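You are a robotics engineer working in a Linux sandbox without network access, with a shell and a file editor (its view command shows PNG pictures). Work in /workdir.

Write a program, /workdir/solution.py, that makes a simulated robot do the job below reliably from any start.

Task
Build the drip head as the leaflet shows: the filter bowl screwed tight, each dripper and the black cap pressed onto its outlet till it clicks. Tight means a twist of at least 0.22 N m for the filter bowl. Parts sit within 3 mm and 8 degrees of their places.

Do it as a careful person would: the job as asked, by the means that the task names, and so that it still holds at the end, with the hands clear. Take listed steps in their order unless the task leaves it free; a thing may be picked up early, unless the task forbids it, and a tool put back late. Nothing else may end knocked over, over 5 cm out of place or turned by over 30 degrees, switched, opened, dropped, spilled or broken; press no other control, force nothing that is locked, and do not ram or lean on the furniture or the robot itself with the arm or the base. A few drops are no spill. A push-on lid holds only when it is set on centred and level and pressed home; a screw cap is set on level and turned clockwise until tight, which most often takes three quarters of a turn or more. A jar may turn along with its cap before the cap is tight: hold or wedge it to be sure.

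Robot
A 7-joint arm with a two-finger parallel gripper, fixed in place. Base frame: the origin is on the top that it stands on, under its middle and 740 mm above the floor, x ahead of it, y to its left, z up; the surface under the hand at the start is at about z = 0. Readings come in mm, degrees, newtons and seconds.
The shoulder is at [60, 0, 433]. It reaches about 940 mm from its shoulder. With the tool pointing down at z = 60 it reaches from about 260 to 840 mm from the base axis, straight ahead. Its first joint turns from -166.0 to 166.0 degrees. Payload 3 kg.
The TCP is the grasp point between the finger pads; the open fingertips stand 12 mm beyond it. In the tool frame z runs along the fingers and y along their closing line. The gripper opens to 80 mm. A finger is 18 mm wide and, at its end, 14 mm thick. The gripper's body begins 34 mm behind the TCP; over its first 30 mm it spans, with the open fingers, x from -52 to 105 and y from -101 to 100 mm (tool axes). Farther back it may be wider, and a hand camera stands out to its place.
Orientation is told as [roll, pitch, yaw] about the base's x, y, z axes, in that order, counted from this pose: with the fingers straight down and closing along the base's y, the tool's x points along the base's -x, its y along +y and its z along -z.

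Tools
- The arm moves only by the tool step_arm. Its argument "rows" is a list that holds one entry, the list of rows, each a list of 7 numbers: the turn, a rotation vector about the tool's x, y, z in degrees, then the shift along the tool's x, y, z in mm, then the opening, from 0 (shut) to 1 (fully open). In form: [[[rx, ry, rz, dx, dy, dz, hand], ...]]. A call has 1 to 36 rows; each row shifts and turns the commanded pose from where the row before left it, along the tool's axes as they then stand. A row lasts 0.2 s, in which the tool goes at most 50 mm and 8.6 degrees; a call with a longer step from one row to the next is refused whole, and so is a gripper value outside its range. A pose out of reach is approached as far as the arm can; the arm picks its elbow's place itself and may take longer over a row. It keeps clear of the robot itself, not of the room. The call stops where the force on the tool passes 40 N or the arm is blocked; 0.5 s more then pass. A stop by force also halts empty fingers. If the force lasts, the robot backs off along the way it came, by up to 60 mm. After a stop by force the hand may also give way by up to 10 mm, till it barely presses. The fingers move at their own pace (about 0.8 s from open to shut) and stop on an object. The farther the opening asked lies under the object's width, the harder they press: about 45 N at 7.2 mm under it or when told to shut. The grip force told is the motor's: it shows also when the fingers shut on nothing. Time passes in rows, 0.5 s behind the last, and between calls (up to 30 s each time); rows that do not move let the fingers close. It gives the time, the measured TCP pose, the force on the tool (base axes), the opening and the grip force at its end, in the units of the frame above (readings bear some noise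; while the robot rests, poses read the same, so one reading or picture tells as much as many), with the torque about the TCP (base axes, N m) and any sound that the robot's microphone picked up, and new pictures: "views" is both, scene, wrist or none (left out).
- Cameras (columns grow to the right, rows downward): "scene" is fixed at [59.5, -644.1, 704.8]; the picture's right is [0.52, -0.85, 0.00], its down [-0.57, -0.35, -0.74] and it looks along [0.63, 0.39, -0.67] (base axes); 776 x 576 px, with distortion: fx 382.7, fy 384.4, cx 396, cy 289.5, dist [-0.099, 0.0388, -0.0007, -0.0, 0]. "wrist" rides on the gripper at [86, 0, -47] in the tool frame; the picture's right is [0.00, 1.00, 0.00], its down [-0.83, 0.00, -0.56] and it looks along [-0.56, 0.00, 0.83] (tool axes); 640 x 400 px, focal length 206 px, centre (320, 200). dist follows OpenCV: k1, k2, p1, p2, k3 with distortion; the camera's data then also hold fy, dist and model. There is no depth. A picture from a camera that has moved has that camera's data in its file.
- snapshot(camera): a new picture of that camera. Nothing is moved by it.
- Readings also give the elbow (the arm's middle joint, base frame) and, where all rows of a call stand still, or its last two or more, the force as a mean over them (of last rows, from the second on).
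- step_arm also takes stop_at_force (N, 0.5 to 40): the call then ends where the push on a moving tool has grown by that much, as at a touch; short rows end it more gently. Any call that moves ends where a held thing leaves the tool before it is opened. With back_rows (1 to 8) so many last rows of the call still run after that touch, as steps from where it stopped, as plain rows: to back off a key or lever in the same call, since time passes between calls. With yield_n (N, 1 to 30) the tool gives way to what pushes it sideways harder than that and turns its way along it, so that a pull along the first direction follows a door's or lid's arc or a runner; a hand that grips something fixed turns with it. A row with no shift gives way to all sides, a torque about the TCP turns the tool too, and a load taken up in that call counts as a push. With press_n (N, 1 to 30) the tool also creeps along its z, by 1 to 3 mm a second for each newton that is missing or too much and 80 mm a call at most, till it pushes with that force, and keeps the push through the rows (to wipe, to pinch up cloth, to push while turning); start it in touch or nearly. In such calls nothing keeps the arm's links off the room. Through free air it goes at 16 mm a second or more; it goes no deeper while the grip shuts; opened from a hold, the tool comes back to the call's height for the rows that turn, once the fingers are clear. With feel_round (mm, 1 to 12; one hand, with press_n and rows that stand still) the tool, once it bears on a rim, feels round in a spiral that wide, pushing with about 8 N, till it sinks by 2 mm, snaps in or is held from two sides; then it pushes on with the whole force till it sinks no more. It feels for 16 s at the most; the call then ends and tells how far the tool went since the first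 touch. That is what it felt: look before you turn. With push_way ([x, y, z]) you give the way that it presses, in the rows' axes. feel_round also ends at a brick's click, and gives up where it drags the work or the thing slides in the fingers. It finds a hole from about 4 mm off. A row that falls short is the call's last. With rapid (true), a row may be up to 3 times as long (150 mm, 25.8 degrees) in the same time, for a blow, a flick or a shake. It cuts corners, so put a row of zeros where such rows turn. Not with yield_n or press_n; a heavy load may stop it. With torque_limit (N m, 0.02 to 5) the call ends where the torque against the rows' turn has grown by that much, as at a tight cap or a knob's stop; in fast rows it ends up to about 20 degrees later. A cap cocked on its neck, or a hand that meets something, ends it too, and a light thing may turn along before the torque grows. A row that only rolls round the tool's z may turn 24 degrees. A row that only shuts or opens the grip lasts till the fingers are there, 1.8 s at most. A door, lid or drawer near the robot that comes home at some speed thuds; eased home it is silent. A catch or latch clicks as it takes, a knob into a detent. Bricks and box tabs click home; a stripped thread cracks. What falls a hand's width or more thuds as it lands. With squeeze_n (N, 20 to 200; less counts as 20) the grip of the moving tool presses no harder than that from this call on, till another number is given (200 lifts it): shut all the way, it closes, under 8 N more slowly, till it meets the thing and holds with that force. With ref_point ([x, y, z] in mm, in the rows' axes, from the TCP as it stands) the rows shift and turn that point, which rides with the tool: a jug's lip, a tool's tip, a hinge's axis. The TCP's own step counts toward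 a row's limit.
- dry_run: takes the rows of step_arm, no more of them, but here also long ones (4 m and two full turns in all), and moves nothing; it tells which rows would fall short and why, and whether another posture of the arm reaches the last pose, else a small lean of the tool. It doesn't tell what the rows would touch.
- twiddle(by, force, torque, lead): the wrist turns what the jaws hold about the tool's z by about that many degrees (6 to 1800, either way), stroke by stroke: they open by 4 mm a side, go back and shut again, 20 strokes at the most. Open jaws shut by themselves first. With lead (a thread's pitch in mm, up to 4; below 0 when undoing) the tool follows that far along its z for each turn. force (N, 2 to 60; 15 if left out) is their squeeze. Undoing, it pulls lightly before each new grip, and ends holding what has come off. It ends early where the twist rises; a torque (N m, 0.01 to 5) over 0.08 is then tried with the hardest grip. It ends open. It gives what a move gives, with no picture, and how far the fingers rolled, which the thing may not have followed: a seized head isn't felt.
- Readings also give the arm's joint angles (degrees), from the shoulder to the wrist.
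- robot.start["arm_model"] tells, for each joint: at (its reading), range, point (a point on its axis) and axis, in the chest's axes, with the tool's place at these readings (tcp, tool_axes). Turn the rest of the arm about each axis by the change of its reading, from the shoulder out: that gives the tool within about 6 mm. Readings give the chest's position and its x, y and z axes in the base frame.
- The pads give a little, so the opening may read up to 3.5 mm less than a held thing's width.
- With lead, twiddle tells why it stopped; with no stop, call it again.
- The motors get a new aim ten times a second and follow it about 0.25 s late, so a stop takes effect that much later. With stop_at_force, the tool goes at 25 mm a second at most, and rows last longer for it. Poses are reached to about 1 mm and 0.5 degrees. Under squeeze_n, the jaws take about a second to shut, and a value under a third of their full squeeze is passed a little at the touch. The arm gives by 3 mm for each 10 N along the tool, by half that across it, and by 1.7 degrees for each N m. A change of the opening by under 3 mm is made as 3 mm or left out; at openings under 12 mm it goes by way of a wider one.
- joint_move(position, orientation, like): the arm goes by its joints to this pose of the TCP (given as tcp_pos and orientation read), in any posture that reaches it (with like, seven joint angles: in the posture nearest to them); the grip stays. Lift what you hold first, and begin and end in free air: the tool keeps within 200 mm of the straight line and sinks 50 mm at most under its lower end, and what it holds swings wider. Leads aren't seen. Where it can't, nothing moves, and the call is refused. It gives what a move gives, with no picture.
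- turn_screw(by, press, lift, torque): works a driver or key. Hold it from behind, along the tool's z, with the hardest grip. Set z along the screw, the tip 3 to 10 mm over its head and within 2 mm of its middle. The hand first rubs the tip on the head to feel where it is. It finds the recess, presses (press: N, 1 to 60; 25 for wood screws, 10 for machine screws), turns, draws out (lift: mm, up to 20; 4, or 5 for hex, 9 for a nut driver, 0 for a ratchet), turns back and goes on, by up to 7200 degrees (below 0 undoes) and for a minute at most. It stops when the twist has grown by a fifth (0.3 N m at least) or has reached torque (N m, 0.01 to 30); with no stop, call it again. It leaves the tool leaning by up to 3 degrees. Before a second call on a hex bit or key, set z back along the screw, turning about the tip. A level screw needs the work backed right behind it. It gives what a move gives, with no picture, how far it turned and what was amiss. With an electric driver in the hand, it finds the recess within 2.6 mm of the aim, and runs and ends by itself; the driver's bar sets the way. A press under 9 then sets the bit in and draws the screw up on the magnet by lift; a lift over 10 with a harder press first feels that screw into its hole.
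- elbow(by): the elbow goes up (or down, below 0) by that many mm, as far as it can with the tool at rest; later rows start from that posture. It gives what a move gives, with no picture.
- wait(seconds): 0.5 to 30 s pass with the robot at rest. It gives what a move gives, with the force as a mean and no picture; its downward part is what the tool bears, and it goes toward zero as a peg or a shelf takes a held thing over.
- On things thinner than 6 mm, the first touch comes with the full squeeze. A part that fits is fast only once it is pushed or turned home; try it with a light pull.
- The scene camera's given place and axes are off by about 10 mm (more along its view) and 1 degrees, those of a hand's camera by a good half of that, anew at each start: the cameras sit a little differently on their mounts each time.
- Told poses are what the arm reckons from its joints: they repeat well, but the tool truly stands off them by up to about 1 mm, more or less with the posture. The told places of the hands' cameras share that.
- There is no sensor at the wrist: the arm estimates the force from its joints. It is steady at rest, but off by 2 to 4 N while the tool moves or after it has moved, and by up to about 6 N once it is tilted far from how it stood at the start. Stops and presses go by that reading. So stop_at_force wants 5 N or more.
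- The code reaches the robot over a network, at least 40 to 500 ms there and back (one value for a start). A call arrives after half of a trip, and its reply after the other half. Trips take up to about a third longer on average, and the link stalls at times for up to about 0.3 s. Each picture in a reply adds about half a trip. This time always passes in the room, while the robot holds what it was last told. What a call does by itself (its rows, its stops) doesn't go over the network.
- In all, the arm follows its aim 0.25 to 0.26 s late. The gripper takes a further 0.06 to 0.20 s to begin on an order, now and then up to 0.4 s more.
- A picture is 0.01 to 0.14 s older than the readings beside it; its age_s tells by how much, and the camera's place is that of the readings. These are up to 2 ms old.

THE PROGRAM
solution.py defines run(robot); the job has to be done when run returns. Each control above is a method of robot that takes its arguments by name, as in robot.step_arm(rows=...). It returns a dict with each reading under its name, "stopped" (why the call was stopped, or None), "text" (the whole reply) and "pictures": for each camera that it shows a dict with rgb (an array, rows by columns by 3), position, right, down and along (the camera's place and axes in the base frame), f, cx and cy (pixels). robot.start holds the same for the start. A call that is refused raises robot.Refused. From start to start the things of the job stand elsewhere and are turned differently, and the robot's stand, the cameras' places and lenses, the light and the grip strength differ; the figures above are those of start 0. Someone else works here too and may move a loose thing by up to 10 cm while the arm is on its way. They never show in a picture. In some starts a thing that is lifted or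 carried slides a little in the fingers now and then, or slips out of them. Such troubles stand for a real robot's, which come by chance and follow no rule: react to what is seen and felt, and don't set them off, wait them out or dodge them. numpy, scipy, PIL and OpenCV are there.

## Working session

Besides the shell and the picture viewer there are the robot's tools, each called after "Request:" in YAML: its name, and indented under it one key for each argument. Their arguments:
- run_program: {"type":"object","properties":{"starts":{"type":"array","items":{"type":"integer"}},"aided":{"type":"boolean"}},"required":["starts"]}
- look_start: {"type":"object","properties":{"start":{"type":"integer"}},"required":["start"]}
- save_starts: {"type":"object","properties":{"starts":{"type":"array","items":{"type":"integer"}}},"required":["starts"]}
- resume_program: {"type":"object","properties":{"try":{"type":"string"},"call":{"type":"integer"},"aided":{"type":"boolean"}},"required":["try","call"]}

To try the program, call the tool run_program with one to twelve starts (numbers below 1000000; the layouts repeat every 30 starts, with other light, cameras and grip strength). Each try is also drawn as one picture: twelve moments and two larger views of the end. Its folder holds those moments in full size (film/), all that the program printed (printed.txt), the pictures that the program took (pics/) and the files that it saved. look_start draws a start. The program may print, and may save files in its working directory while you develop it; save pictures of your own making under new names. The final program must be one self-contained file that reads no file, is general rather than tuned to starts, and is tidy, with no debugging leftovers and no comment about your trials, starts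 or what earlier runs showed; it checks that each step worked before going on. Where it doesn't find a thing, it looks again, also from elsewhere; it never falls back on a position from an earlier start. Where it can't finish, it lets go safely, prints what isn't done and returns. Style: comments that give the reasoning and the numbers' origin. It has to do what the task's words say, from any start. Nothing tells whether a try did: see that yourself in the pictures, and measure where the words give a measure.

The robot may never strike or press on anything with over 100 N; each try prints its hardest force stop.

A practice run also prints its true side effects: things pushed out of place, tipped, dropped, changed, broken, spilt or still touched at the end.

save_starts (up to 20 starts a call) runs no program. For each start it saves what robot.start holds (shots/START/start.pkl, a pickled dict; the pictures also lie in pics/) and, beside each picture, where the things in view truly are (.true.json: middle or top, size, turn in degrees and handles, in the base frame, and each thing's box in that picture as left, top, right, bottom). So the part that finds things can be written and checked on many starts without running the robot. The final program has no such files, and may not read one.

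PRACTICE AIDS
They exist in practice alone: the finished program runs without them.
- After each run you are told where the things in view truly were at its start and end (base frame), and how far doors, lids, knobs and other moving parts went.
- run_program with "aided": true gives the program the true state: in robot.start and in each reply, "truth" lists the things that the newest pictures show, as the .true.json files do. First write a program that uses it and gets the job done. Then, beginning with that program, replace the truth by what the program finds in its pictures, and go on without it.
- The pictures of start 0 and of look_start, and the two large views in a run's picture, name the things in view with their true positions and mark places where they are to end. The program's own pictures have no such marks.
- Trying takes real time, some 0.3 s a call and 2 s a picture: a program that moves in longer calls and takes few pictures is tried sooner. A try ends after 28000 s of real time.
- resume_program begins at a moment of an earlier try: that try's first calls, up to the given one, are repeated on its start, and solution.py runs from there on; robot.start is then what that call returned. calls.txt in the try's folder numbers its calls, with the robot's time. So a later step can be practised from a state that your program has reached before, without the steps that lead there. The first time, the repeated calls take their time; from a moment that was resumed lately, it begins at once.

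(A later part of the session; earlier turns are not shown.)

```bash
cd /workdir; ls; ls dev src; wc -l src/*.py; cat dev/final.py; cat dev/run_final.py
```

```text
dev
pics
runs
shots
solution.py
src
start0
dev:
P6.pkl
a.png
b.png
base.py
blk.pkl
blk2.pkl
build.py
col.py
common.py
crop.py
dbg.py
drop.py
dur.py
e1.py
e10.py
e2.py
e3.py
e4.py
e5.py
e6.py
e7.py
e8.py
e9.py
ed.py
final.py
final_a.py
fit0.pkl
fit1.pkl
fitdims.py
full.py
kin.py
layouts.txt
lg.py
load.py
m_scene0.jpg
m_scene1.jpg
m_scene2.jpg
m_scene3.jpg
m_scene4.jpg
m_wrist0.jpg
m_wrist1.jpg
m_wrist2.jpg
m_wrist3.jpg
m_wrist4.jpg
mont.py
odd.sh
pics.py
res.py
rolls.py
run_final.py
s1.txt
s2.txt
set.py
sim.py
simall.sh
slips.py
src_042
src_045
src_047
st.py
state.py
strokes.py
t1.py
t10.py
t11.py
t12.py
t13.py
t14.py
t15.py
t16.py
t17.py
t18.py
t19.py
t2.py
t20.py
t21.py
t22.py
t23.py
t24.py
t25.py
t26.py
t27.py
t28.py
t29.py
t29.sh
t3.py
t30.py
t31.py
t32.py
t33.py
t34.py
t35.py
t36.py
t37.py
t38.py
t39.py
t4.py
t40.py
t41.py
t42.py
t5.py
t6.py
t7.py
t8.py
t9.py
tab.py
tops.pkl
tr.py
up.py

src:
a_head.py
b_vision.py
c_parts.py
d_world.py
e_plan.py
f_arm.py
g_job.py
   192 src/a_head.py
   340 src/b_vision.py
   240 src/c_parts.py
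   351 src/d_world.py
   385 src/e_plan.py
   103 src/f_arm.py
   530 src/g_job.py
  2141 total
"""writes the clean solution.py"""
import glob,re
s=''.join(open(f).read() for f in sorted(glob.glob('/workdir/src/*.py')))
s=s[:s.index('\n    def note(self')]
s=''.join(l for l in s.splitlines(True) if not re.match(r'\s*(self\.note\(|self\.robot\.(mark|say)\(|print\("T:)',l)).replace('Refused as refusal:','Refused:')
open('/workdir/solution.py','w').write(s+open('/workdir/dev/run_final.py').read()); compile(open('/workdir/solution.py').read(),'s','exec')


def run(robot):
    job = Job(robot)
    try:
        job.build()
        print("The drip head is built.")
    except (Trouble, robot.Refused) as trouble:
        print(f"Stopped: {trouble}. Not fitted: {', '.join(job.missing())}.")
    finally:
        job.withdraw()
```

```bash
cd /workdir; cat src/g_job.py
```

```text
# ----------------------------------------------------------------------------------------------- the job

class Job:
    SAFE_HEIGHT = 450.0     # over the leaflets and the sign board

    def __init__(self, robot):
        self.robot, self.arm, self.lens = robot, Arm(robot), Lens()
        self.bench = self.order = self.held = None
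        self.frame = None       # the manifold's, as last seen from right over it
        self.open_gap = 0.0     # the opening with which the jaws came down round the held part

    def view(self):
        return View(self.robot.snapshot(camera="wrist")["pictures"]["wrist"], self.arm.gap, self.lens)

    def travel(self, goal, rise=0.0):
        held = None if self.held is None else part_spheres(self.held)
        self.arm.follow(find_route(self.bench, self.arm.joints, goal, rise, max(self.arm.gap, self.arm.opening), held))

    # --- getting to know the bench

    def view_from_above(self, place, yaw):
        poses = poses_at([*place[:2], self.SAFE_HEIGHT], yaw + np.array([0, -20, 20, -40]), (15,))
        joints = next(postures(poses, (0,)))
        for goal in joints[slack(joints) > 5][:1]:
            self.arm.follow(joint_line(self.arm.joints, goal, 200.0))
        return self.view()

    def find_bench(self):
        """Sweeps along the bench, looking down and back, till the manifold and its leaflet are found."""
        self.arm.move(raised(self.arm.pose, max(self.SAFE_HEIGHT - self.arm.pose[2], 0)))
        for radius, angle in itertools.product((660, 560, 740), (30, 0, 60, -30, 90)):
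            views = [self.view_from_above(heading(float(angle)) * radius, angle + 180.0)]
            manifold, agreed = find_manifold(views[0])
            if agreed < 120:
                continue
            for x, turn in ((110, 90), (300, 60), (0, 60)):
                views.append(self.view_from_above(manifold.to_base([x, -50, 0]), manifold.yaw + turn))
                again, agreed = find_manifold(views[-1])
                if x == 110 and agreed > 200:
                    views, manifold = views[1:], again
                manifold, agreed = fit_manifold(views, manifold, (6, 4, 3, 2), True)
            for view in views:
                view.develop()
            leaflets = find_leaflets(views, manifold)
            if agreed > 170 * len(views) and leaflets:
                self.lens.gains = paper_gains(views[0], leaflets[0])
                self.bench = Bench(manifold, leaflets)
                return views
        raise Trouble("the manifold and its leaflet were not found")

    def survey(self):
        """Views from all round tell the camera's mount apart from the manifold's place."""
        views, bench = self.find_bench(), self.bench
        stations = ((115, -45, 225, 90, -30), (270, -70, 170, 90, 10), (20, -70, 170, 90, 10), (110, -30, 140, 0, 10),
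                    (40, -30, 130, -90, 25), (220, -30, 130, -90, 25), (120, -40, 150, -160, 10))
        for x, y, z, turn, tilt in stations:
            pose = np.array([*bench.manifold.to_base([x, y, z]), bench.manifold.yaw + turn, tilt])
            options = np.array([pose + [*(bench.manifold.axes[:, 1] * -back + UP * up), swing, 0]
                                for back, up, swing in itertools.product((0, 40), (0, 40, 100), (0, 25, -25, 50))])
            costs = effort(pose, options) / 10 + penalty(bench.room(options, 80.0) - 10)
            if np.isfinite(costs.min()):
                with suppress(Trouble):
                    self.travel(options[costs.argmin()])
                views.append(self.view())
                bench.manifold, _ = fit_manifold(views, bench.manifold, (4, 2), True)
        bench.manifold, _ = fit_manifold(views, bench.manifold, (2, 1.5), True)
        for view in views:
            view.develop()
        bench.leaflets = [fit_leaflet(views, leaflet, (4, 2))[0] for leaflet in bench.leaflets]
        bench.find_outline(views)
        for view in views:
            bench.observe(view)
        bench.carve(views)
        self.frame, self.order = bench.manifold, self.read_order(views)
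        for point in self.sweep()[2::-1]:
            self.look_at(point, 240.0, [])

    def read_order(self, views):
        """The drawings are small, so only a close view from the front is trusted with their colours."""
        leaflet = self.bench.leaflets[0]
        panels = sheet_points(leaflet, -100.0, 78.0)
        for across, back in ((-100, 230), (-60, 200), (-130, 260), (-100, 300)):
            for view in sorted(views, key=lambda view: -pixels_per_mm(view, panels)):
                order = read_leaflet(view, leaflet) if pixels_per_mm(view, panels) > 0.6 else None
                if order and all(order.count(kind) == KIT[kind] for kind in order):
                    return order
            place = leaflet.to_base([across, -back + 86, 180])
            poses = poses_at(place, leaflet.yaw + np.array([90, 75, 105]), (-30, -15))
            self.travel(poses[penalty(self.bench.room(poses, self.arm.gap)).argmin()])
            views = [self.view()]
        raise Trouble("the leaflet could not be read")

    # --- finding the parts

    def look_at(self, point, distance, tried):
        """A view of `point` from above, from a place that is not among those tried."""
        self.travel(find_lookout(self.bench, self.arm.pose, point, self.arm.gap, distance, tried))
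        view = self.view()
        self.bench.observe(view)
        self.bench.carve([view])
        tried.append(view.place)
        return view

    def sweep(self):
        return list(self.bench.manifold.to_base([(-130, -120, 0), (100, -160, 0), (350, -170, 0),
                                                 (330, 30, 0), (110, 50, 0), (-110, 20, 0)]))

    def take_stock(self):
        """Searches the bench till all loose parts are known: the hand keeps clear only of what it knows.
        Tells whether it had to."""
        tried = []
        for point in sorted(self.sweep(), key=lambda point: np.linalg.norm(point - self.arm.pose[:3])):
            if sum(trust(part) > 0.35 for part in self.bench.loose) + len(self.bench.fitted) < sum(KIT.values()):
                self.look_at(point, 240.0, tried)
        return bool(tried)

    def chosen(self, kind):
        """Of two parts of a kind, the one that was last dealt with."""
        return min((part for part in self.bench.loose if part.kind == kind), default=None,
                   key=lambda part: self.bench.strayed(kind, part.middle))

    def examine(self, kind, place):
        """Looks from three sides at a patch of a part's colour; gives the part if it lies askew there."""
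        tried, views = [], []
        for _ in range(3):
            views.append(self.look_at(place, 170.0, tried))
            place = self.bench.stray_patch(views[-1], kind)
            if place is None:
                return None
        # The manifold may be before or behind the part, so its pixels count half.
        knowns = [np.float32(~self.bench.explained(view) * np.maximum(1 - self.bench.backdrop(view) / 2, view.likeness(kind)))
                  for view in views]
        part = fit_askew(kind, place, views, knowns, self.bench.fixtures())
        self.note("ASKEW", fmt(part), part.axis.round(2))
        if part.match < 0.55:
            return None
        self.bench.loose = [other for other in self.bench.loose if other.kind != kind or other.match > 0.72] + [part]
        return part

    def locate(self, kind):
        """A loose part of that kind, as seen just now from close above. While none is known, the bench is
        searched: first where one was last seen or lost, then from end to end."""
        sweep, tried, part = itertools.cycle([self.bench.expected(kind), *self.sweep()]), [], self.chosen(kind)
        if part and kind in self.bench.last_seen and self.bench.strayed(kind, part.middle) > 20:
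            part = None
        for _ in range(18):
            view = self.look_at(part.middle, 170.0, tried) if part else self.look_at(next(sweep) * [1, 1, 0], 240.0, tried)
            part, stray = self.chosen(kind), self.bench.stray_patch(view, kind)
            wanted = 0.8 - 0.03 * len(tried)        # a cramped place may allow no good view
            if part and part.match > wanted and trust_in(view, part) > wanted and in_sight(view, part, view.fingers()):
                break
            if stray is not None and (part := self.examine(kind, stray)):
                break
            part = self.chosen(kind)
        else:
            raise Trouble(f"the {kind} part was not found")
        self.bench.identify(part)
        return part

    # --- handling one part

    def pick(self, part, move):
        self.arm.grip(move.gap)
        self.travel(move.grasp, 45)
        view = self.view()
        others = view.paint([rim for other in self.bench.loose if other is not part for rim in other.rims()], 1)
        own = (view.likeness(part.kind) > 0.5) & (part.kind in COLOURS)
        hidden = view.fingers() | (self.bench.backdrop(view) | others) & ~own
        now, _ = refine(view, part, shifted_on_bench, [2, 2, 5], hidden)
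        match, share = agreement(view, now, view.likeness(part.kind), np.float32(~hidden))
        self.note("hover", fmt(part), fmt(now), round(match, 2), round(share, 2))
        if share < 0.3:
            now = part
        elif match < 0.5:
            self.bench.observe(view)
            raise Trouble(f"the {part.kind} part has moved")
        grasp = move.grasp + [*(now.middle - part.middle), 0, 0]
        self.bench.missed.append(grasp)
        self.arm.move(raised(grasp, 32))
        self.arm.feel(grasp, 10.0, 4.0)
        if self.arm.pose[2] > grasp[2] + 3:
            raise Trouble(f"the hand met something over the {part.kind} part")
        gently = part.kind == "screen" or part.kind == "gasket" and part.askew
        self.arm.grip(0.0 if move.gap else SPREAD, squeeze_n=20.0 if gently else 45.0)
        if not self.holds(part.kind, anyhow=move.purpose == "shift"):
            self.arm.grip(move.gap)
            raise Trouble(f"the {part.kind} part is not in the grip")
        self.bench.missed.pop()
        self.bench.loose.remove(part)
        self.held, self.open_gap = in_tool(squared(now, grasp), self.arm.pose), move.gap
        self.arm.lift(20, 8.0)
        self.check_grip()

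    def holds(self, kind, anyhow=False):
        """Whether the jaws have such a part by its width, of which the pads may take 3.5 mm, or `anyhow`."""
        if self.arm.opening > 0:    # from inside
            return self.arm.gap < self.arm.opening - 1.5
        least = 0.4 if anyhow else width(kind) - 5
        return self.arm.reply["grasp_force"] > 3 and least < self.arm.gap < (80 if anyhow else girth(kind) + 3)

    def check_grip(self):
        if not self.holds(self.held.kind, anyhow=True):
            raise Trouble(f"the {self.held.kind} part slipped out")

    def release(self, lift):
        self.check_grip()
        part, self.held = in_base(self.held, self.arm.pose), None
        self.bench.last_seen[part.kind] = part.middle
        self.arm.grip(loose_opening("gasket") if self.arm.opening > 0 else max(self.arm.gap + 10, self.open_gap - 4))
        self.arm.lift(lift)
        return part

    def put(self, pose, doubt=0.0):
        """Sets the held part on the bench; `doubt` is how far it may have slid along the fingers."""
        self.travel(pose, 30)
        self.check_grip()
        if self.arm.feel(raised(pose, 6), 10.0, 4.0) and self.arm.pose[2] > pose[2] + 12 + doubt:
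            self.check_grip()
            raise Trouble(f"something is in the way of the {self.held.kind} part")
        self.arm.feel(raised(pose, -doubt), 7.0, 1.5)
        part = self.release(50)
        standing = abs(part.axis[2]) > 0.7
        part = resting(part.kind, part.middle, UP * np.sign(part.axis[2]) if standing else lying_axis(part.kind, bearing(part.axis)))
        part.clarity = 0.45     # till a view knows better
        self.bench.loose.append(part)

    def recover(self):
        """After trouble: backs off from whatever was touched, and sets down what is still held, though not
        where it went wrong. What does not come along is let go."""
        for _ in range(3):
            stuck = self.arm.lift(60 if self.held and self.held.kind == "bowl" else 40)
            if self.held:
                part = in_base(self.held, self.arm.pose)
                self.bench.last_seen[part.kind] = part.middle
                if not self.holds(part.kind, anyhow=True):
                    self.held = None
                elif stuck:
                    self.release(45)
                else:
                    spots, costs = free_spots(self.bench, part, (part.middle, 60.0))
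                    put, _ = plan_put(self.bench, part, self.arm.pose, [(self.arm.pose[4], 0.0)], spots, costs)
                    with suppress(Trouble):
                        if put is not None:
                            self.put(put, 18.0)
            if not self.held:
                self.arm.grip(max(self.arm.opening, 20.0))
                return
        raise Trouble(f"the {self.held.kind} part could not be set down")

    def withdraw(self):
        """Leaves the hand open and clear. A part that is still held is first lowered till it rests on something."""
        if self.held:
            self.arm.feel(self.arm.over(FINGERTIP - self.arm.pose[2]), 7.0, 4.0)
            with suppress(Trouble):
                self.release(0)
        self.arm.lift(max(180 - self.arm.pose[2], 0))

    # --- fitting the parts

    def pose_for(self, foot, yaw):
        """The pose with that yaw in which the held part stands upright with its foot there."""
        tilt = np.degrees(np.arctan2(self.held.axis[0], -self.held.axis[2]))
        pose = np.array([0, 0, 0, yaw, tilt])
        pose[:3] = foot - in_base(self.held, pose).foot
        return pose

    def look_at_hold(self):
        """Fits the held part in a picture: it may have turned or slid between the pads."""
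        self.check_grip()
        view = self.view()

        def moved(part, values):
            turn = Rotation.from_rotvec(view.tool_axes[:, 1] * values[3], degrees=True)
            return Part(part.kind, view.tcp + turn.apply(part.foot - view.tcp) + view.tool_axes @ values[:3],
                        turn.apply(part.axis))

        spread = [0.5, 0.5, 1.0, 0.05] if self.held.kind == "gasket" else [0.5, 0.1, 0.7, 1.5]
        part, share = refine(view, in_base(self.held, self.arm.pose), moved, spread, view.fingers(2), (6, 4, 2, 1.5))
        self.note("hold", self.held.foot.round(1), self.held.axis.round(3), "->", in_tool(part, self.arm.pose).foot.round(1), in_tool(part, self.arm.pose).axis.round(3), round(share, 2))
        self.held = in_tool(part, self.arm.pose)
        return view

    def refit_manifold(self, view, part):
        """Fits the manifold in this view, past `part` and all the others."""
        rims = [rim for other in (part, *self.bench.loose, *self.bench.fitted) for rim in other.rims()]
        self.frame, _ = fit_manifold([view], self.bench.manifold, (3, 2), False, view.paint(rims, 2))

    def align(self, seat, yaw):
        """Brings the held part's foot to `seat`, a point in the manifold's frame. Part and manifold are fitted
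        in the same picture, so the errors of camera and arm cancel."""
        self.travel(self.pose_for(self.bench.manifold.to_base([*seat[:2], DECK]), yaw), seat[2] - DECK + 8)
        for _ in range(5):
            view = self.look_at_hold()
            self.refit_manifold(view, in_base(self.held, self.arm.pose))
            change = pose_change(self.arm.pose, self.pose_for(self.frame.to_base(seat), self.arm.pose[3]))
            self.note("align", (self.frame.origin - self.bench.manifold.origin).round(1), change.round(1))
            self.arm.move(self.arm.aim + change)
            if np.linalg.norm(change) < 2:
                self.robot.mark(self, "hover_%s_%d" % (self.held.kind, seat[0]))
                return
        raise Trouble("the part does not stay put in the grip")

    def foot_height(self):
        return in_base(self.held, self.arm.pose).foot[2]

    def slip_on(self, top, yaw):
        """Slips the held part's bore over a peg whose `top` is given in the manifold's frame."""
        for _ in range(3):
            self.align(top + UP * 4, yaw)
            self.arm.feel(self.arm.over(DECK - 2 - self.foot_height()), 6.0, 1.2)
            self.note("touch", round(self.foot_height(), 1))
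            if self.foot_height() > top[2] - 5:
                self.arm.seek_hole()
            self.check_grip()
            if self.foot_height() < top[2] - 5:
                return
            self.arm.lift(12)
        if self.held.kind == "black":       # its ends look alike, so after a fall it may be upside down
            self.held = self.held.flipped()
        raise Trouble(f"the {self.held.kind} part does not go onto its place")

    def set_on(self, kind, seat, yaw):
        """Sets the held part loosely on its seat. All but the outlets' parts are let go there."""
        if kind == "gasket":    # the fingers cannot follow it down the neck from inside
            self.align([0, 0, NECK_TOP + 3], yaw)
            self.arm.feel(self.arm.over(-6), 5.0, 1.0)
            self.release(8)
        elif kind == "screen":
            self.slip_on(UP * PEG_TOP, yaw)
            self.release(0)
        elif kind == "bowl":    # it is let go only once the thread has taken it
            first, sweep = stroke_range(self.bench, seat)
            self.align([0, 0, DECK + SHAPES["screen"][0][2] + 6], first)
            self.arm.feel(self.arm.over(NECK_TOP + 6 - self.foot_height()), 10.0, 5.0)
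            self.arm.feel(self.arm.over(-12), 6.0, 1.5)
            self.note("bowl foot", round(self.foot_height(), 1))
            self.check_grip()
            if self.foot_height() > NECK_TOP + 4:
                raise Trouble("the bowl does not go onto the neck")
            self.arm.screw(sweep, 10.0, 0.3)
            self.release(0)
        else:
            self.arm.snaps = 0
            self.slip_on(seat + UP * (BARB_TOP - DECK), yaw)

    def sits_on(self, kind, seat, pose):
        """Whether a part that was let go or lost over its seat is on it. The gasket is looked for. For the others
        the jaws feel at `pose`; one that a light pull lifts is taken off, to be set on properly."""
        place = self.frame.to_base(seat)
        if kind == "gasket":
            view = self.look_at(place, 170.0, [])
            near = view.paint([Solid.rod(place, UP, SHOULDER_R + 5, 0, NECK_TOP - DECK).corners()])
            return view.likeness(kind)[near].sum() / pixels_per_mm(view, place) ** 2 > 400     # half of the ring, in mm2
        for margin in (20, 30, 30):     # a touch may settle one that is cocked
            self.arm.grip(loose_opening(kind, margin))
            self.travel(pose, 45)
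            if not self.arm.feel(raised(pose, 2), 10.0, 4.0):
                break
        self.arm.grip(0.0, squeeze_n=20.0)
        there, held = self.holds(kind), in_tool(Part(kind, place, UP), self.arm.pose)
        if there and not self.arm.feel(self.arm.over(20), 10.0, 2.0):
            self.held = held
            raise Trouble(f"the {kind} part lay loose on its place")
        self.arm.grip(loose_opening(kind, 20))
        self.arm.lift(0 if there else 45)
        return there

    def stands_proud(self, kind, seat):
        """Presses on the top of the part under the hand; tells how much higher that is than when it is home."""
        home = seat[2] + SHAPES[kind][-1][2] + lowest_tcp(self.arm.aim[4]) - lowest_tcp(0.0) + FINGERTIP
        self.arm.move(self.arm.over(home + 20 - self.arm.pose[2]))
        self.arm.grip(width(kind) / 3)
        self.arm.push(home, 10.0)
        proud = self.arm.pose[2] - home
        self.note("proud", round(proud, 1))
        self.arm.lift(20)
        return proud

    def press_gasket(self, seat):
        """The ring fits snugly: the open fingers press it down the neck, at other places if it hangs."""
        opening, lowest, yaw = 2 * NECK_R + 4, DECK + 4 + FINGERTIP, self.arm.pose[3]
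        poses = poses_at(self.frame.to_base([0, 0, lowest]), yaw + all_yaws(), (0,))
        costs = penalty(np.maximum(self.bench.room(poses, opening), [PLENTY, 0, 0, 0]))
        for turn, force in ((0, 25.0), (0, 32.0), (90, 32.0), (45, 32.0), (135, 32.0)):
            askew = abs(wrap(2 * (poses[:, 3] - yaw - turn))) / 2
            pose = poses[np.argmin(costs + askew + effort(self.arm.pose, poses) / 20)]
            pose[:3] = self.frame.to_base([0, 0, lowest])
            self.arm.grip(opening)
            self.travel(pose, 16)
            self.arm.push(lowest, force)
            proud = self.arm.pose[2] - lowest
            self.arm.grip(opening + 5)      # or the pads catch on the neck on their way up
            self.arm.lift(26)
            view = self.view()
            self.refit_manifold(view, Part("gasket", self.frame.to_base(seat), UP))
            hidden = view.fingers(2) | view.paint([Solid.rod(self.frame.origin, UP, NECK_R, DECK + 4, NECK_TOP).corners()])
            match, _ = agreement(view, Part("gasket", self.frame.to_base(seat), UP), view.likeness("gasket"), np.float32(~hidden))
            self.note("gasket proud", round(proud, 1), round(match, 2))
            if proud < 1.0 and match > 0.5:
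                return
        raise Trouble("the gasket does not lie flat round the neck")

    def stroke(self, start, angle, step, torque):
        """Takes the bowl at `start`, turns it and lets go; tells whether the twist ended the stroke. The open hand
        takes a run-up, or the joints' friction would change sides within the stroke and pass for a twist."""
        self.arm.run(self.arm.rows(start + [0, 0, 0, 5 * np.sign(angle), 0], 40.0))
        self.arm.move(start)
        self.arm.grip(0.0, squeeze_n=35.0)
        if not self.holds("bowl"):
            self.arm.grip(loose_opening("bowl"))
            raise Trouble("the bowl is not on the neck")
        stopped = self.arm.screw(angle, step, torque)
        self.note("stroke", round(wrap(start[3] - self.arm.pose[3])), stopped, self.arm.reply["ft_torque"][2])
        self.arm.grip(loose_opening("bowl", 12))
        return stopped

    def tighten_bowl(self, seat):
        """Screwing it down takes three turns. A quick stroke may end on the arm's own friction, so the bowl is
        tight only when a slow one cannot move it: 0.42 N m is the 0.22 asked and the reading's error.
        A bowl that jams is backed off again."""
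        first, sweep = stroke_range(self.bench, seat)
        start, turned = np.array([*self.frame.to_base(seat + UP * (grip_height("bowl") + 4)), first, 0]), sweep
        while turned < 2000:
            snug = self.stroke(start, sweep, 10.0, 0.3)
            turned += wrap(first - self.arm.pose[3])
            if snug or turned > 1200:
                if self.stroke(start, 24.0, 0.8, 0.42) and wrap(first - self.arm.pose[3]) < 6:
                    break
                turned += wrap(first - self.arm.pose[3])
        else:
            raise Trouble("the bowl does not get tight")
        if self.stands_proud("bowl", seat) > 2.5:
            self.arm.grip(loose_opening("bowl", 12))
            for _ in range(int(turned / sweep) + 1):
                self.stroke(start - [0, 0, 0, sweep, 0], -sweep, 10.0, 1.5)
            raise Trouble("the bowl jams before it is down")

    def click_home(self, kind, seat):
        if not self.held:
            self.arm.grip(0.0, squeeze_n=45.0)
            self.held = in_tool(Part(kind, self.frame.to_base(seat), UP), self.arm.pose)
        for force in (25.0, 31.0, 37.0):    # a click takes up to 25 N, and the reading may be 4 N off
            self.arm.push(self.arm.pose[2] - self.foot_height() + DECK - 3, force)
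            self.note("outlet foot", round(self.foot_height(), 1), self.arm.snaps)
            if self.arm.snaps:
                self.release(40)
                return
        raise Trouble(f"the {kind} part did not click")

    def make_fast(self, kind, seat):
        if kind == "gasket":
            self.press_gasket(seat)
        elif kind == "bowl":
            self.tighten_bowl(seat)
        elif kind != "screen":
            self.click_home(kind, seat)
        elif abs(self.stands_proud(kind, seat)) > 2.5:
            raise Trouble("the screen does not stand on its peg")

    def make_room(self, part):
        """For a part that cannot be taken: trims the boxes round clutter, and moves a loose neighbour if that helps."""
        self.bench.trim = min(self.bench.trim + 6, 18.0)
        emptier = copy.copy(self.bench)
        for other in sorted(self.bench.loose, key=lambda other: np.linalg.norm(other.middle - part.middle))[1:5]:
            move = plan_shift(self.bench, self.arm.pose, other, (part.middle, 130.0))
            if move.grasp is not None:
                emptier.loose = [rest for rest in emptier.loose if rest is not other]
                if plan_shift(emptier, self.arm.pose, part).grasp is not None:
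                    self.note("PLAN", fmt(other), ps(move.grasp), move.gap, ps(move.put), round(move.cost), "clear")
                    self.pick(other, move)
                    self.put(move.put)
                    return

    def fetch(self, kind, place):
        """Gets a part upright into the grip, by way of the bench where it has to; gives the pose that mounts it."""
        shifts = 0
        for _ in range(10):
            part = self.locate(kind)
            if self.take_stock():
                part = self.locate(kind)
            move = plan_move(self.bench, self.arm.pose, part, place, shifts)
            if move.grasp is None:
                self.note("NO WAY", fmt(part))
                self.make_room(part)
                continue
            self.note("PLAN", fmt(part), ps(move.grasp), move.gap, ps(move.put), round(move.cost), move.purpose)
            self.pick(part, move)
            self.bench.trim = 0.0
            if move.purpose == "mount":
                return move.put
            shifts += move.purpose == "shift"
            self.put(move.put, 18.0 * part.askew)
        raise Trouble(f"no way to take the {kind} part upright")

    def fit(self, kind, seat):
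        """Fits a part at its seat, a point in the manifold's frame; gives up when the same trouble keeps coming."""
        place, pose, troubles = self.bench.manifold.to_base(seat), None, []
        while len(troubles) < 12 and all(troubles.count(trouble) < 5 for trouble in troubles):
            try:
                lost_there = pose is not None and np.linalg.norm((self.bench.last_seen[kind] - place)[:2]) < 25
                if not (lost_there and self.sits_on(kind, seat, pose)):
                    pose = self.fetch(kind, place)
                    self.set_on(kind, seat, pose[3])
                self.make_fast(kind, seat)
                self.bench.fitted.append(Part(kind, place, UP))
                del self.bench.last_seen[kind]
                return
            except Trouble as trouble:
                self.note("TROUBLE", trouble)
                print("T:", str(trouble)[:48]) if "dropped" not in str(trouble) and str(trouble) not in troubles else 0
                troubles.append(str(trouble))
                self.recover()
        raise Trouble(troubles[-1])

    def build(self):
        self.survey()
        self.note(*[fmt(p) for p in self.bench.loose])
        steps = [("gasket", (0, 0, DECK)), ("screen", (0, 0, DECK)), ("bowl", (0, 0, DECK + 4))]
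        for kind, seat in steps + [(kind, (x, 0, DECK)) for kind, x in zip(self.order, OUTLETS)]:
            self.robot.mark(self, "step%d" % len(self.bench.fitted))
            self.fit(kind, np.array(seat, float))

    def missing(self):
        fitted = [part.kind for part in self.bench.fitted] if self.bench else []
        return [kind for kind, count in KIT.items() if fitted.count(kind) < count]

    def note(self, *words):
        self.robot.say(*words)
```

```bash
cd /workdir; grep -n -i -E "stroke|proud|TROUBLE|bowl foot" runs/049_start46/log.txt | cut -c1-160 | head -50; cat src/f_arm.py; cat dev/strokes.py
```

```text
59:TROUBLE a move ended early: dropped
100:gasket proud -0.1 0.75
142:proud -0.5
213:bowl foot 50.7
221:stroke 116 True -0.04
227:stroke 5 True 0.07
232:proud 6.7
239:stroke -120 False -0.07
245:stroke -120 False -0.16
247:TROUBLE the bowl jams before it is down
261:stroke 120 False -0.07
267:stroke 120 False 0.0
273:stroke 120 False -0.04
279:stroke 120 False -0.06
285:stroke 120 False 0.03
291:stroke 120 False 0.2
297:stroke 121 False -0.04
303:stroke 121 False -0.04
309:stroke 119 True 0.03
315:stroke 0 True -0.13
320:proud -0.1
345:TROUBLE a move ended early: the held thing left the tool; the commanded pose is now the measured one
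511:TROUBLE a move ended early: dropped
533:TROUBLE a move ended early: dropped
551:TROUBLE a move ended early: dropped
562:TROUBLE the black part has moved


# ------------------------------------------------------------------------------------------------ motion

STILL = [0.0] * 6
GIVE = 0.3      # mm that the arm gives for each newton along the tool


class Arm:
    """Moves the tool through poses [x, y, z, yaw, tilt]. `pose` is the one that is read; `aim` is the one that is
    commanded, from which rows count. Only short moves go by rows: in long ones the elbow would drift."""

    def __init__(self, robot):
        self.robot = robot
        self.opening, self.snaps = 80.0, 0
        self.read(robot.start)
        self.aim_at(self.pose[:3], self.axes)

    def read(self, reply):
        self.reply, self.gap = reply, reply["finger_gap"]
        self.axes = Rotation.from_euler("xyz", reply["orientation"], degrees=True).as_matrix() * [-1, 1, -1]
        self.pose, self.joints = pose_of(reply["tcp_pos"], self.axes), np.array(reply["joint angles"], float)
        self.snaps += "snap" in reply["text"].partition("heard:")[2]
        if reply["stopped"]:
            self.aim_at(self.pose[:3], self.axes)

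    def aim_at(self, tcp, axes):
        self.aim, self.aim_axes = pose_of(tcp, axes), axes

    def rows(self, goal, step, axes=None):
        """Rows of at most `step` mm and 7 degrees. A mere shift keeps the hand as it is, even if a stop left it askew."""
        change = pose_change(self.aim, goal)
        if axes is None:
            axes = tool_axes(goal) if abs(change[3:]).max() > 1e-6 else self.aim_axes
        turn = Rotation.from_matrix(self.aim_axes.T @ axes).as_rotvec(degrees=True)
        count = int(max(np.linalg.norm(change[:3]) / step, np.linalg.norm(turn) / 7)) + 1
        between = self.aim_axes @ Rotation.from_rotvec(np.outer(range(count), turn / count), degrees=True).as_matrix()
        return [[*turn / count, *shift] for shift in change[:3] / count @ between]

    def run(self, rows, **options):
        """Tells whether something stopped the rows."""
        rows = [[float(value) for value in (*row, self.opening / 80)] for row in rows]
        for start in range(0, len(rows), 36):
            for row in rows[start:start + 36]:
                turn = Rotation.from_rotvec(row[:3], degrees=True).as_matrix()
                self.aim_at(self.aim[:3] + self.aim_axes @ row[3:6], self.aim_axes @ turn)
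            self.read(self.robot.step_arm(rows=[rows[start:start + 36]], **options))
            if self.reply["stopped"]:
                return True
        return False

    def move(self, goal):
        """A move through free air; anything that cuts it short is trouble. The arm lags by 0.25 s."""
        self.run(self.rows(goal, 40.0) + [STILL] * 2)
        self.check_arrival(goal[:3])

    def follow(self, route):
        for joints, tcp, axes in zip(route, *link_frames(route)[-1]):
            orientation = Rotation.from_matrix(axes * [-1, 1, -1]).as_euler("xyz", degrees=True)
            try:
                reply = self.robot.joint_move(position=tcp.tolist(), orientation=orientation.tolist(), like=joints.tolist())
                self.aim_at(tcp, axes)
                self.read(reply)
            except self.robot.Refused as refusal:
                self.robot.say("REFUSED", refusal, tcp.round(), orientation.round(), joints.round())
                self.run(self.rows(pose_of(tcp, axes), 20.0, axes) + [STILL] * 2)
            self.check_arrival(tcp)

    def check_arrival(self, tcp):
        if self.reply["stopped"] or np.linalg.norm(self.pose[:3] - tcp) > 10:
            raise Trouble(f"a move ended early: {self.reply['stopped']}")

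    def over(self, by):
        """The pose straight above or below the tool."""
        return raised(self.aim, self.pose[2] - self.aim[2] + by)

    def lift(self, by, step=25.0):
        """Tells whether something stopped it."""
        return self.run(self.rows(self.over(by), step) + [STILL])

    def feel(self, goal, force, step):
        """Moves slowly towards `goal`; tells whether something stopped it."""
        return self.run(self.rows(goal, step), stop_at_force=force)

    def push(self, height, force):
        """Pushes down till the TCP bears with `force` at or above `height`. The arm's give is the spring:
        unlike a force control, it does not lunge when the thing yields."""
        goal = raised(self.aim, height - force * GIVE - self.aim[2])
        self.run(self.rows(goal, 0.8) + [STILL] * 2, stop_at_force=force)

    def seek_hole(self):
        self.run([STILL] * 2, press_n=8.0, push_way=(-self.axes[2]).tolist(), feel_round=3.0)
        self.aim_at(self.pose[:3], self.axes)

    def screw(self, angle, step, torque):
        """Rolls clockwise along the bowl's thread, bearing on it with about 2 N; tells whether the twist ended it."""
        count = max(round(abs(angle) / step), 1)
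        rows = [[0, 0, 0, 0, 0, 2 * GIVE]] + [[0, 0, angle / count, 0, 0, angle / count / 360 * PITCH]] * count
        return self.run(rows + [STILL], torque_limit=torque)

    def grip(self, opening, **options):
        self.opening = float(np.clip(opening, 0, 80))
        self.run([STILL], **options)
import sys,re,glob
for d in sorted(glob.glob(f'/workdir/runs/{sys.argv[1]}_start*')):
    L=open(d+'/log.txt').read().split('\n'); o=[]; tot=0
    for i,l in enumerate(L):
        if l.startswith('stroke'):
            w=l.split(); slow="limit': 0.42" in L[i-1]; tot+=int(w[1])
            if w[2]=='True' : o.append(('S' if slow else 'q')+f"{w[1]}({w[3]})")
        if l.startswith('proud') and tot: o.append(f"tot{tot} P{l.split()[1]}")
    print(d.split('start')[1],' '.join(o)[:330])
```

```bash
cd /workdir; cat src/a_head.py
```

```text
"""Builds the drip head shown on its leaflet, with the hand camera as the only eye.

1. Find the manifold from above, and calibrate the hand camera on it from several sides.
2. Read from the leaflet which colour goes on which outlet.
3. Fit gasket, screen, bowl and the six outlet parts in the leaflet's order. A part that lies on its
   side is first stood up on a free spot: taken with the hand tilted one way, set down tilted the other.

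Every grasp, set-down and path is chosen among many candidates by checking a model of the whole arm
against a model of the bench. Lengths are in mm, angles in degrees, forces in N. The sizes of the
things were measured by fitting their outlines in calibrated pictures, those of the hand by touch.
"""
import copy
import itertools
from contextlib import suppress
from dataclasses import dataclass

import cv2
import numpy as np
from scipy import ndimage, optimize
from scipy.spatial.transform import Rotation

UP = np.array([0.0, 0.0, 1.0])

# The manifold in its own frame: origin on the bench under the neck, x along the outlets, y to the leaflet.
PLATE = ((-65, -35, 0), (295, 35, 6))
BAR = ((0, -15, 0), (286, 15, 36))
INLET = ((-62, -9, 6), (-30, 9, 31))
BOLTS = [(x, y) for x in (-55, 285) for y in (-25, 25)]
DECK = 36.0                                     # top of the bar and of the shoulder round the neck
SHOULDER_R = 31.0
NECK_R, NECK_BORE, NECK_TOP = 22.0, 16.6, 49.5
PITCH = 3.0                                     # of the neck's thread
PEG_R, PEG_TOP = 8.4, 48.0
OUTLETS = 75.0 + 38.0 * np.arange(6)
BARB_R, BARB_TOP = 3.4, 47.3
SIGN_BOARD = ((135, 308, 0), (900, 350, 405))   # stands on the same bench, behind the leaflets
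LABEL_Y, LABEL_Z, LABEL_HALF = -25.7, 6.5, 8.0

# A leaflet is a sheet that leans back on a card stand.
SHEET_HALF, SHEET_LENGTH, SHEET_LEAN, STAND_DEPTH = 210.0, 304.0, 30.0, 193.0

# A part is a stack of cylinders (radius, from, to), counted from the face that meets the manifold.
DRIPPER = ((10.0, 0.0, 20.0), (2.9, 20.0, 29.0))
SHAPES = {
    "gasket": ((28.0, 0.0, 4.0),),
    "screen": ((13.0, 0.0, 62.0),),
    "bowl": ((27.8, 0.0, 24.0), (25.0, 24.0, 66.0), (22.5, 66.0, 70.0)),
    "black": ((10.0, 0.0, 20.0),),
    "blue": DRIPPER, "red": DRIPPER, "yellow": DRIPPER, "green": DRIPPER,
}
KIT = {"bowl": 1, "gasket": 1, "blue": 1, "green": 1, "red": 2, "yellow": 1, "screen": 1, "black": 1}
GASKET_BORE, SCREEN_BORE = 23.0, 9.0
SEAM = 12.6                                     # a dark line runs round the cap this far from its foot
REST_TOP = 10.0                                 # the gasket waits on two wooden rails this high,
RAILS = [((-35, y - 4, 0), (35, y + 4, REST_TOP - 1)) for y in (-18, 18)] + [((-5, -14, 0), (5, 14, 5))]

# Hue (middle, half width) and least saturation, which is that of a flat face in the lamp's glare.
COLOURS = {
    "red": (0, 14, 0.27), "gasket": (19, 11, 0.46), "yellow": (55, 15, 0.34),
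    "green": (125, 35, 0.24), "bowl": (182, 20, 0.28), "blue": (224, 18, 0.40),
}
WOOD, WOOD_HUE = (1.16, 1.02, 0.82), 35.0       # the bench's red, green and blue when the paper is white

# The hand camera's nominal place and axes (right, down, along) in the tool frame.
CAMERA_PLACE = np.array([86.3, 0.0, -46.7])
CAMERA_AXES = np.array([[0, 1, 0], [-0.827, 0, -0.5622], [-0.5622, 0, 0.827]]).T
FINGERTIP = 12.5


class Trouble(Exception):
    """A step did not work out; the caller looks again and tries anew."""


# ---------------------------------------------------------------------------------------------- geometry

def unit(v):
    return v / (np.linalg.norm(v, axis=-1, keepdims=True) + 1e-12)


def wrap(angle):
    return (angle + 180.0) % 360.0 - 180.0


def heading(angle):
    a = np.radians(angle)
    return np.stack([np.cos(a), np.sin(a), np.zeros_like(a)], axis=-1)


def bearing(v):
    return np.degrees(np.arctan2(v[..., 1], v[..., 0]))


def grid(*ranges):
    return np.array(list(itertools.product(*ranges)), float).reshape(-1, len(ranges))


def tool_axes(pose):
    """Axes of poses [x, y, z, yaw, tilt]. The camera looks towards `yaw`; `tilt` turns the hand about
    the fingers' closing line, and above 0 it raises the camera and leans the wrist towards `yaw`."""
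    pose = np.asarray(pose, float)
    ahead, tilt = heading(pose[..., 3]), np.radians(pose[..., 4])[..., None]
    x = -ahead * np.cos(tilt) + UP * np.sin(tilt)
    z = -ahead * np.sin(tilt) - UP * np.cos(tilt)
    return np.stack([x, np.cross(z, x), z], axis=-1)


def pose_of(tcp, axes):
    return np.array([*tcp, wrap(bearing(axes[:, 1]) - 90), np.degrees(np.arcsin(axes[2, 0]))])


def pose_change(start, goal):
    change = goal - start
    change[..., 3] = wrap(change[..., 3])
    return change


def raised(pose, by):
    return pose + np.array([0, 0, by, 0, 0])


class Frame:
    """A level frame on the bench."""

    def __init__(self, x, y, yaw, z=0.0):
        self.origin, self.yaw = np.array([x, y, z], float), float(yaw)
        self.axes = np.column_stack([heading(self.yaw), heading(self.yaw + 90.0), UP])

    def to_base(self, points):
        return np.asarray(points, float) @ self.axes.T + self.origin

    def to_local(self, points):
        return (points - self.origin) @ self.axes


@dataclass(eq=False)
class Part:
    kind: str
    foot: np.ndarray        # middle of the face that meets the manifold
    axis: np.ndarray        # points up once the part is fitted
    match: float = 1.0      # how well the picture agreed with the shape, 0 to 1
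    clarity: float = 0.0    # how well that picture could tell, 0 to 1
    askew: bool = False     # it has fallen onto or against something

    @property
    def shape(self):
        return SHAPES[self.kind]

    @property
    def middle(self):
        return self.foot + self.axis * self.grip_length / 2

    @property
    def grip_length(self):
        """Length of the thick stretch, without a dripper's nozzle."""
        return max(top for radius, _, top in self.shape if radius > 5)

    @property
    def upright(self):
        return self.axis[2] > 0.95

    def flipped(self):
        return Part(self.kind, self.foot + self.axis * self.grip_length, -self.axis, self.match, self.clarity)

    def rims(self, count=20):
        """Points round both ends of each cylinder."""
        ring = circle(self.axis, count)
        return [np.vstack([self.foot + self.axis * h + ring * radius for h in ends])
                for radius, *ends in self.shape]


def circle(axis, count):
    first = unit(np.cross(axis, [0.6, 0.64, 0.48]))
    a = np.arange(count)[:, None] * 2 * np.pi / count
    return np.cos(a) * first + np.sin(a) * np.cross(axis, first)


def box_corners(low, high):
    return grid(*zip(low, high))


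def finger_blocks(gap):
    """Corners of each finger's tip and of its slanting shank, in the tool frame."""
    tip = box_corners((-9, 0, -9), (9, 14, FINGERTIP))
    shank = np.vstack([grid((-9, 9), (4, 16), (-9,)), grid((-10.5, 10.5), (0, 27), (-42,))])
    return [(block + [0, gap / 2, 0]) * [1, side, 1] for side in (-1, 1) for block in (tip, shank)]


def sheet_points(leaflet, across, up):
    """Points of a leaflet's face. Its frame has x along the sheet's foot and y to the back."""
    lean = np.radians(SHEET_LEAN)
    across, up = np.broadcast_arrays(np.asarray(across, float), np.asarray(up, float))
    return leaflet.to_base(np.stack([across, up * np.sin(lean), 2 + up * np.cos(lean)], axis=-1))
```

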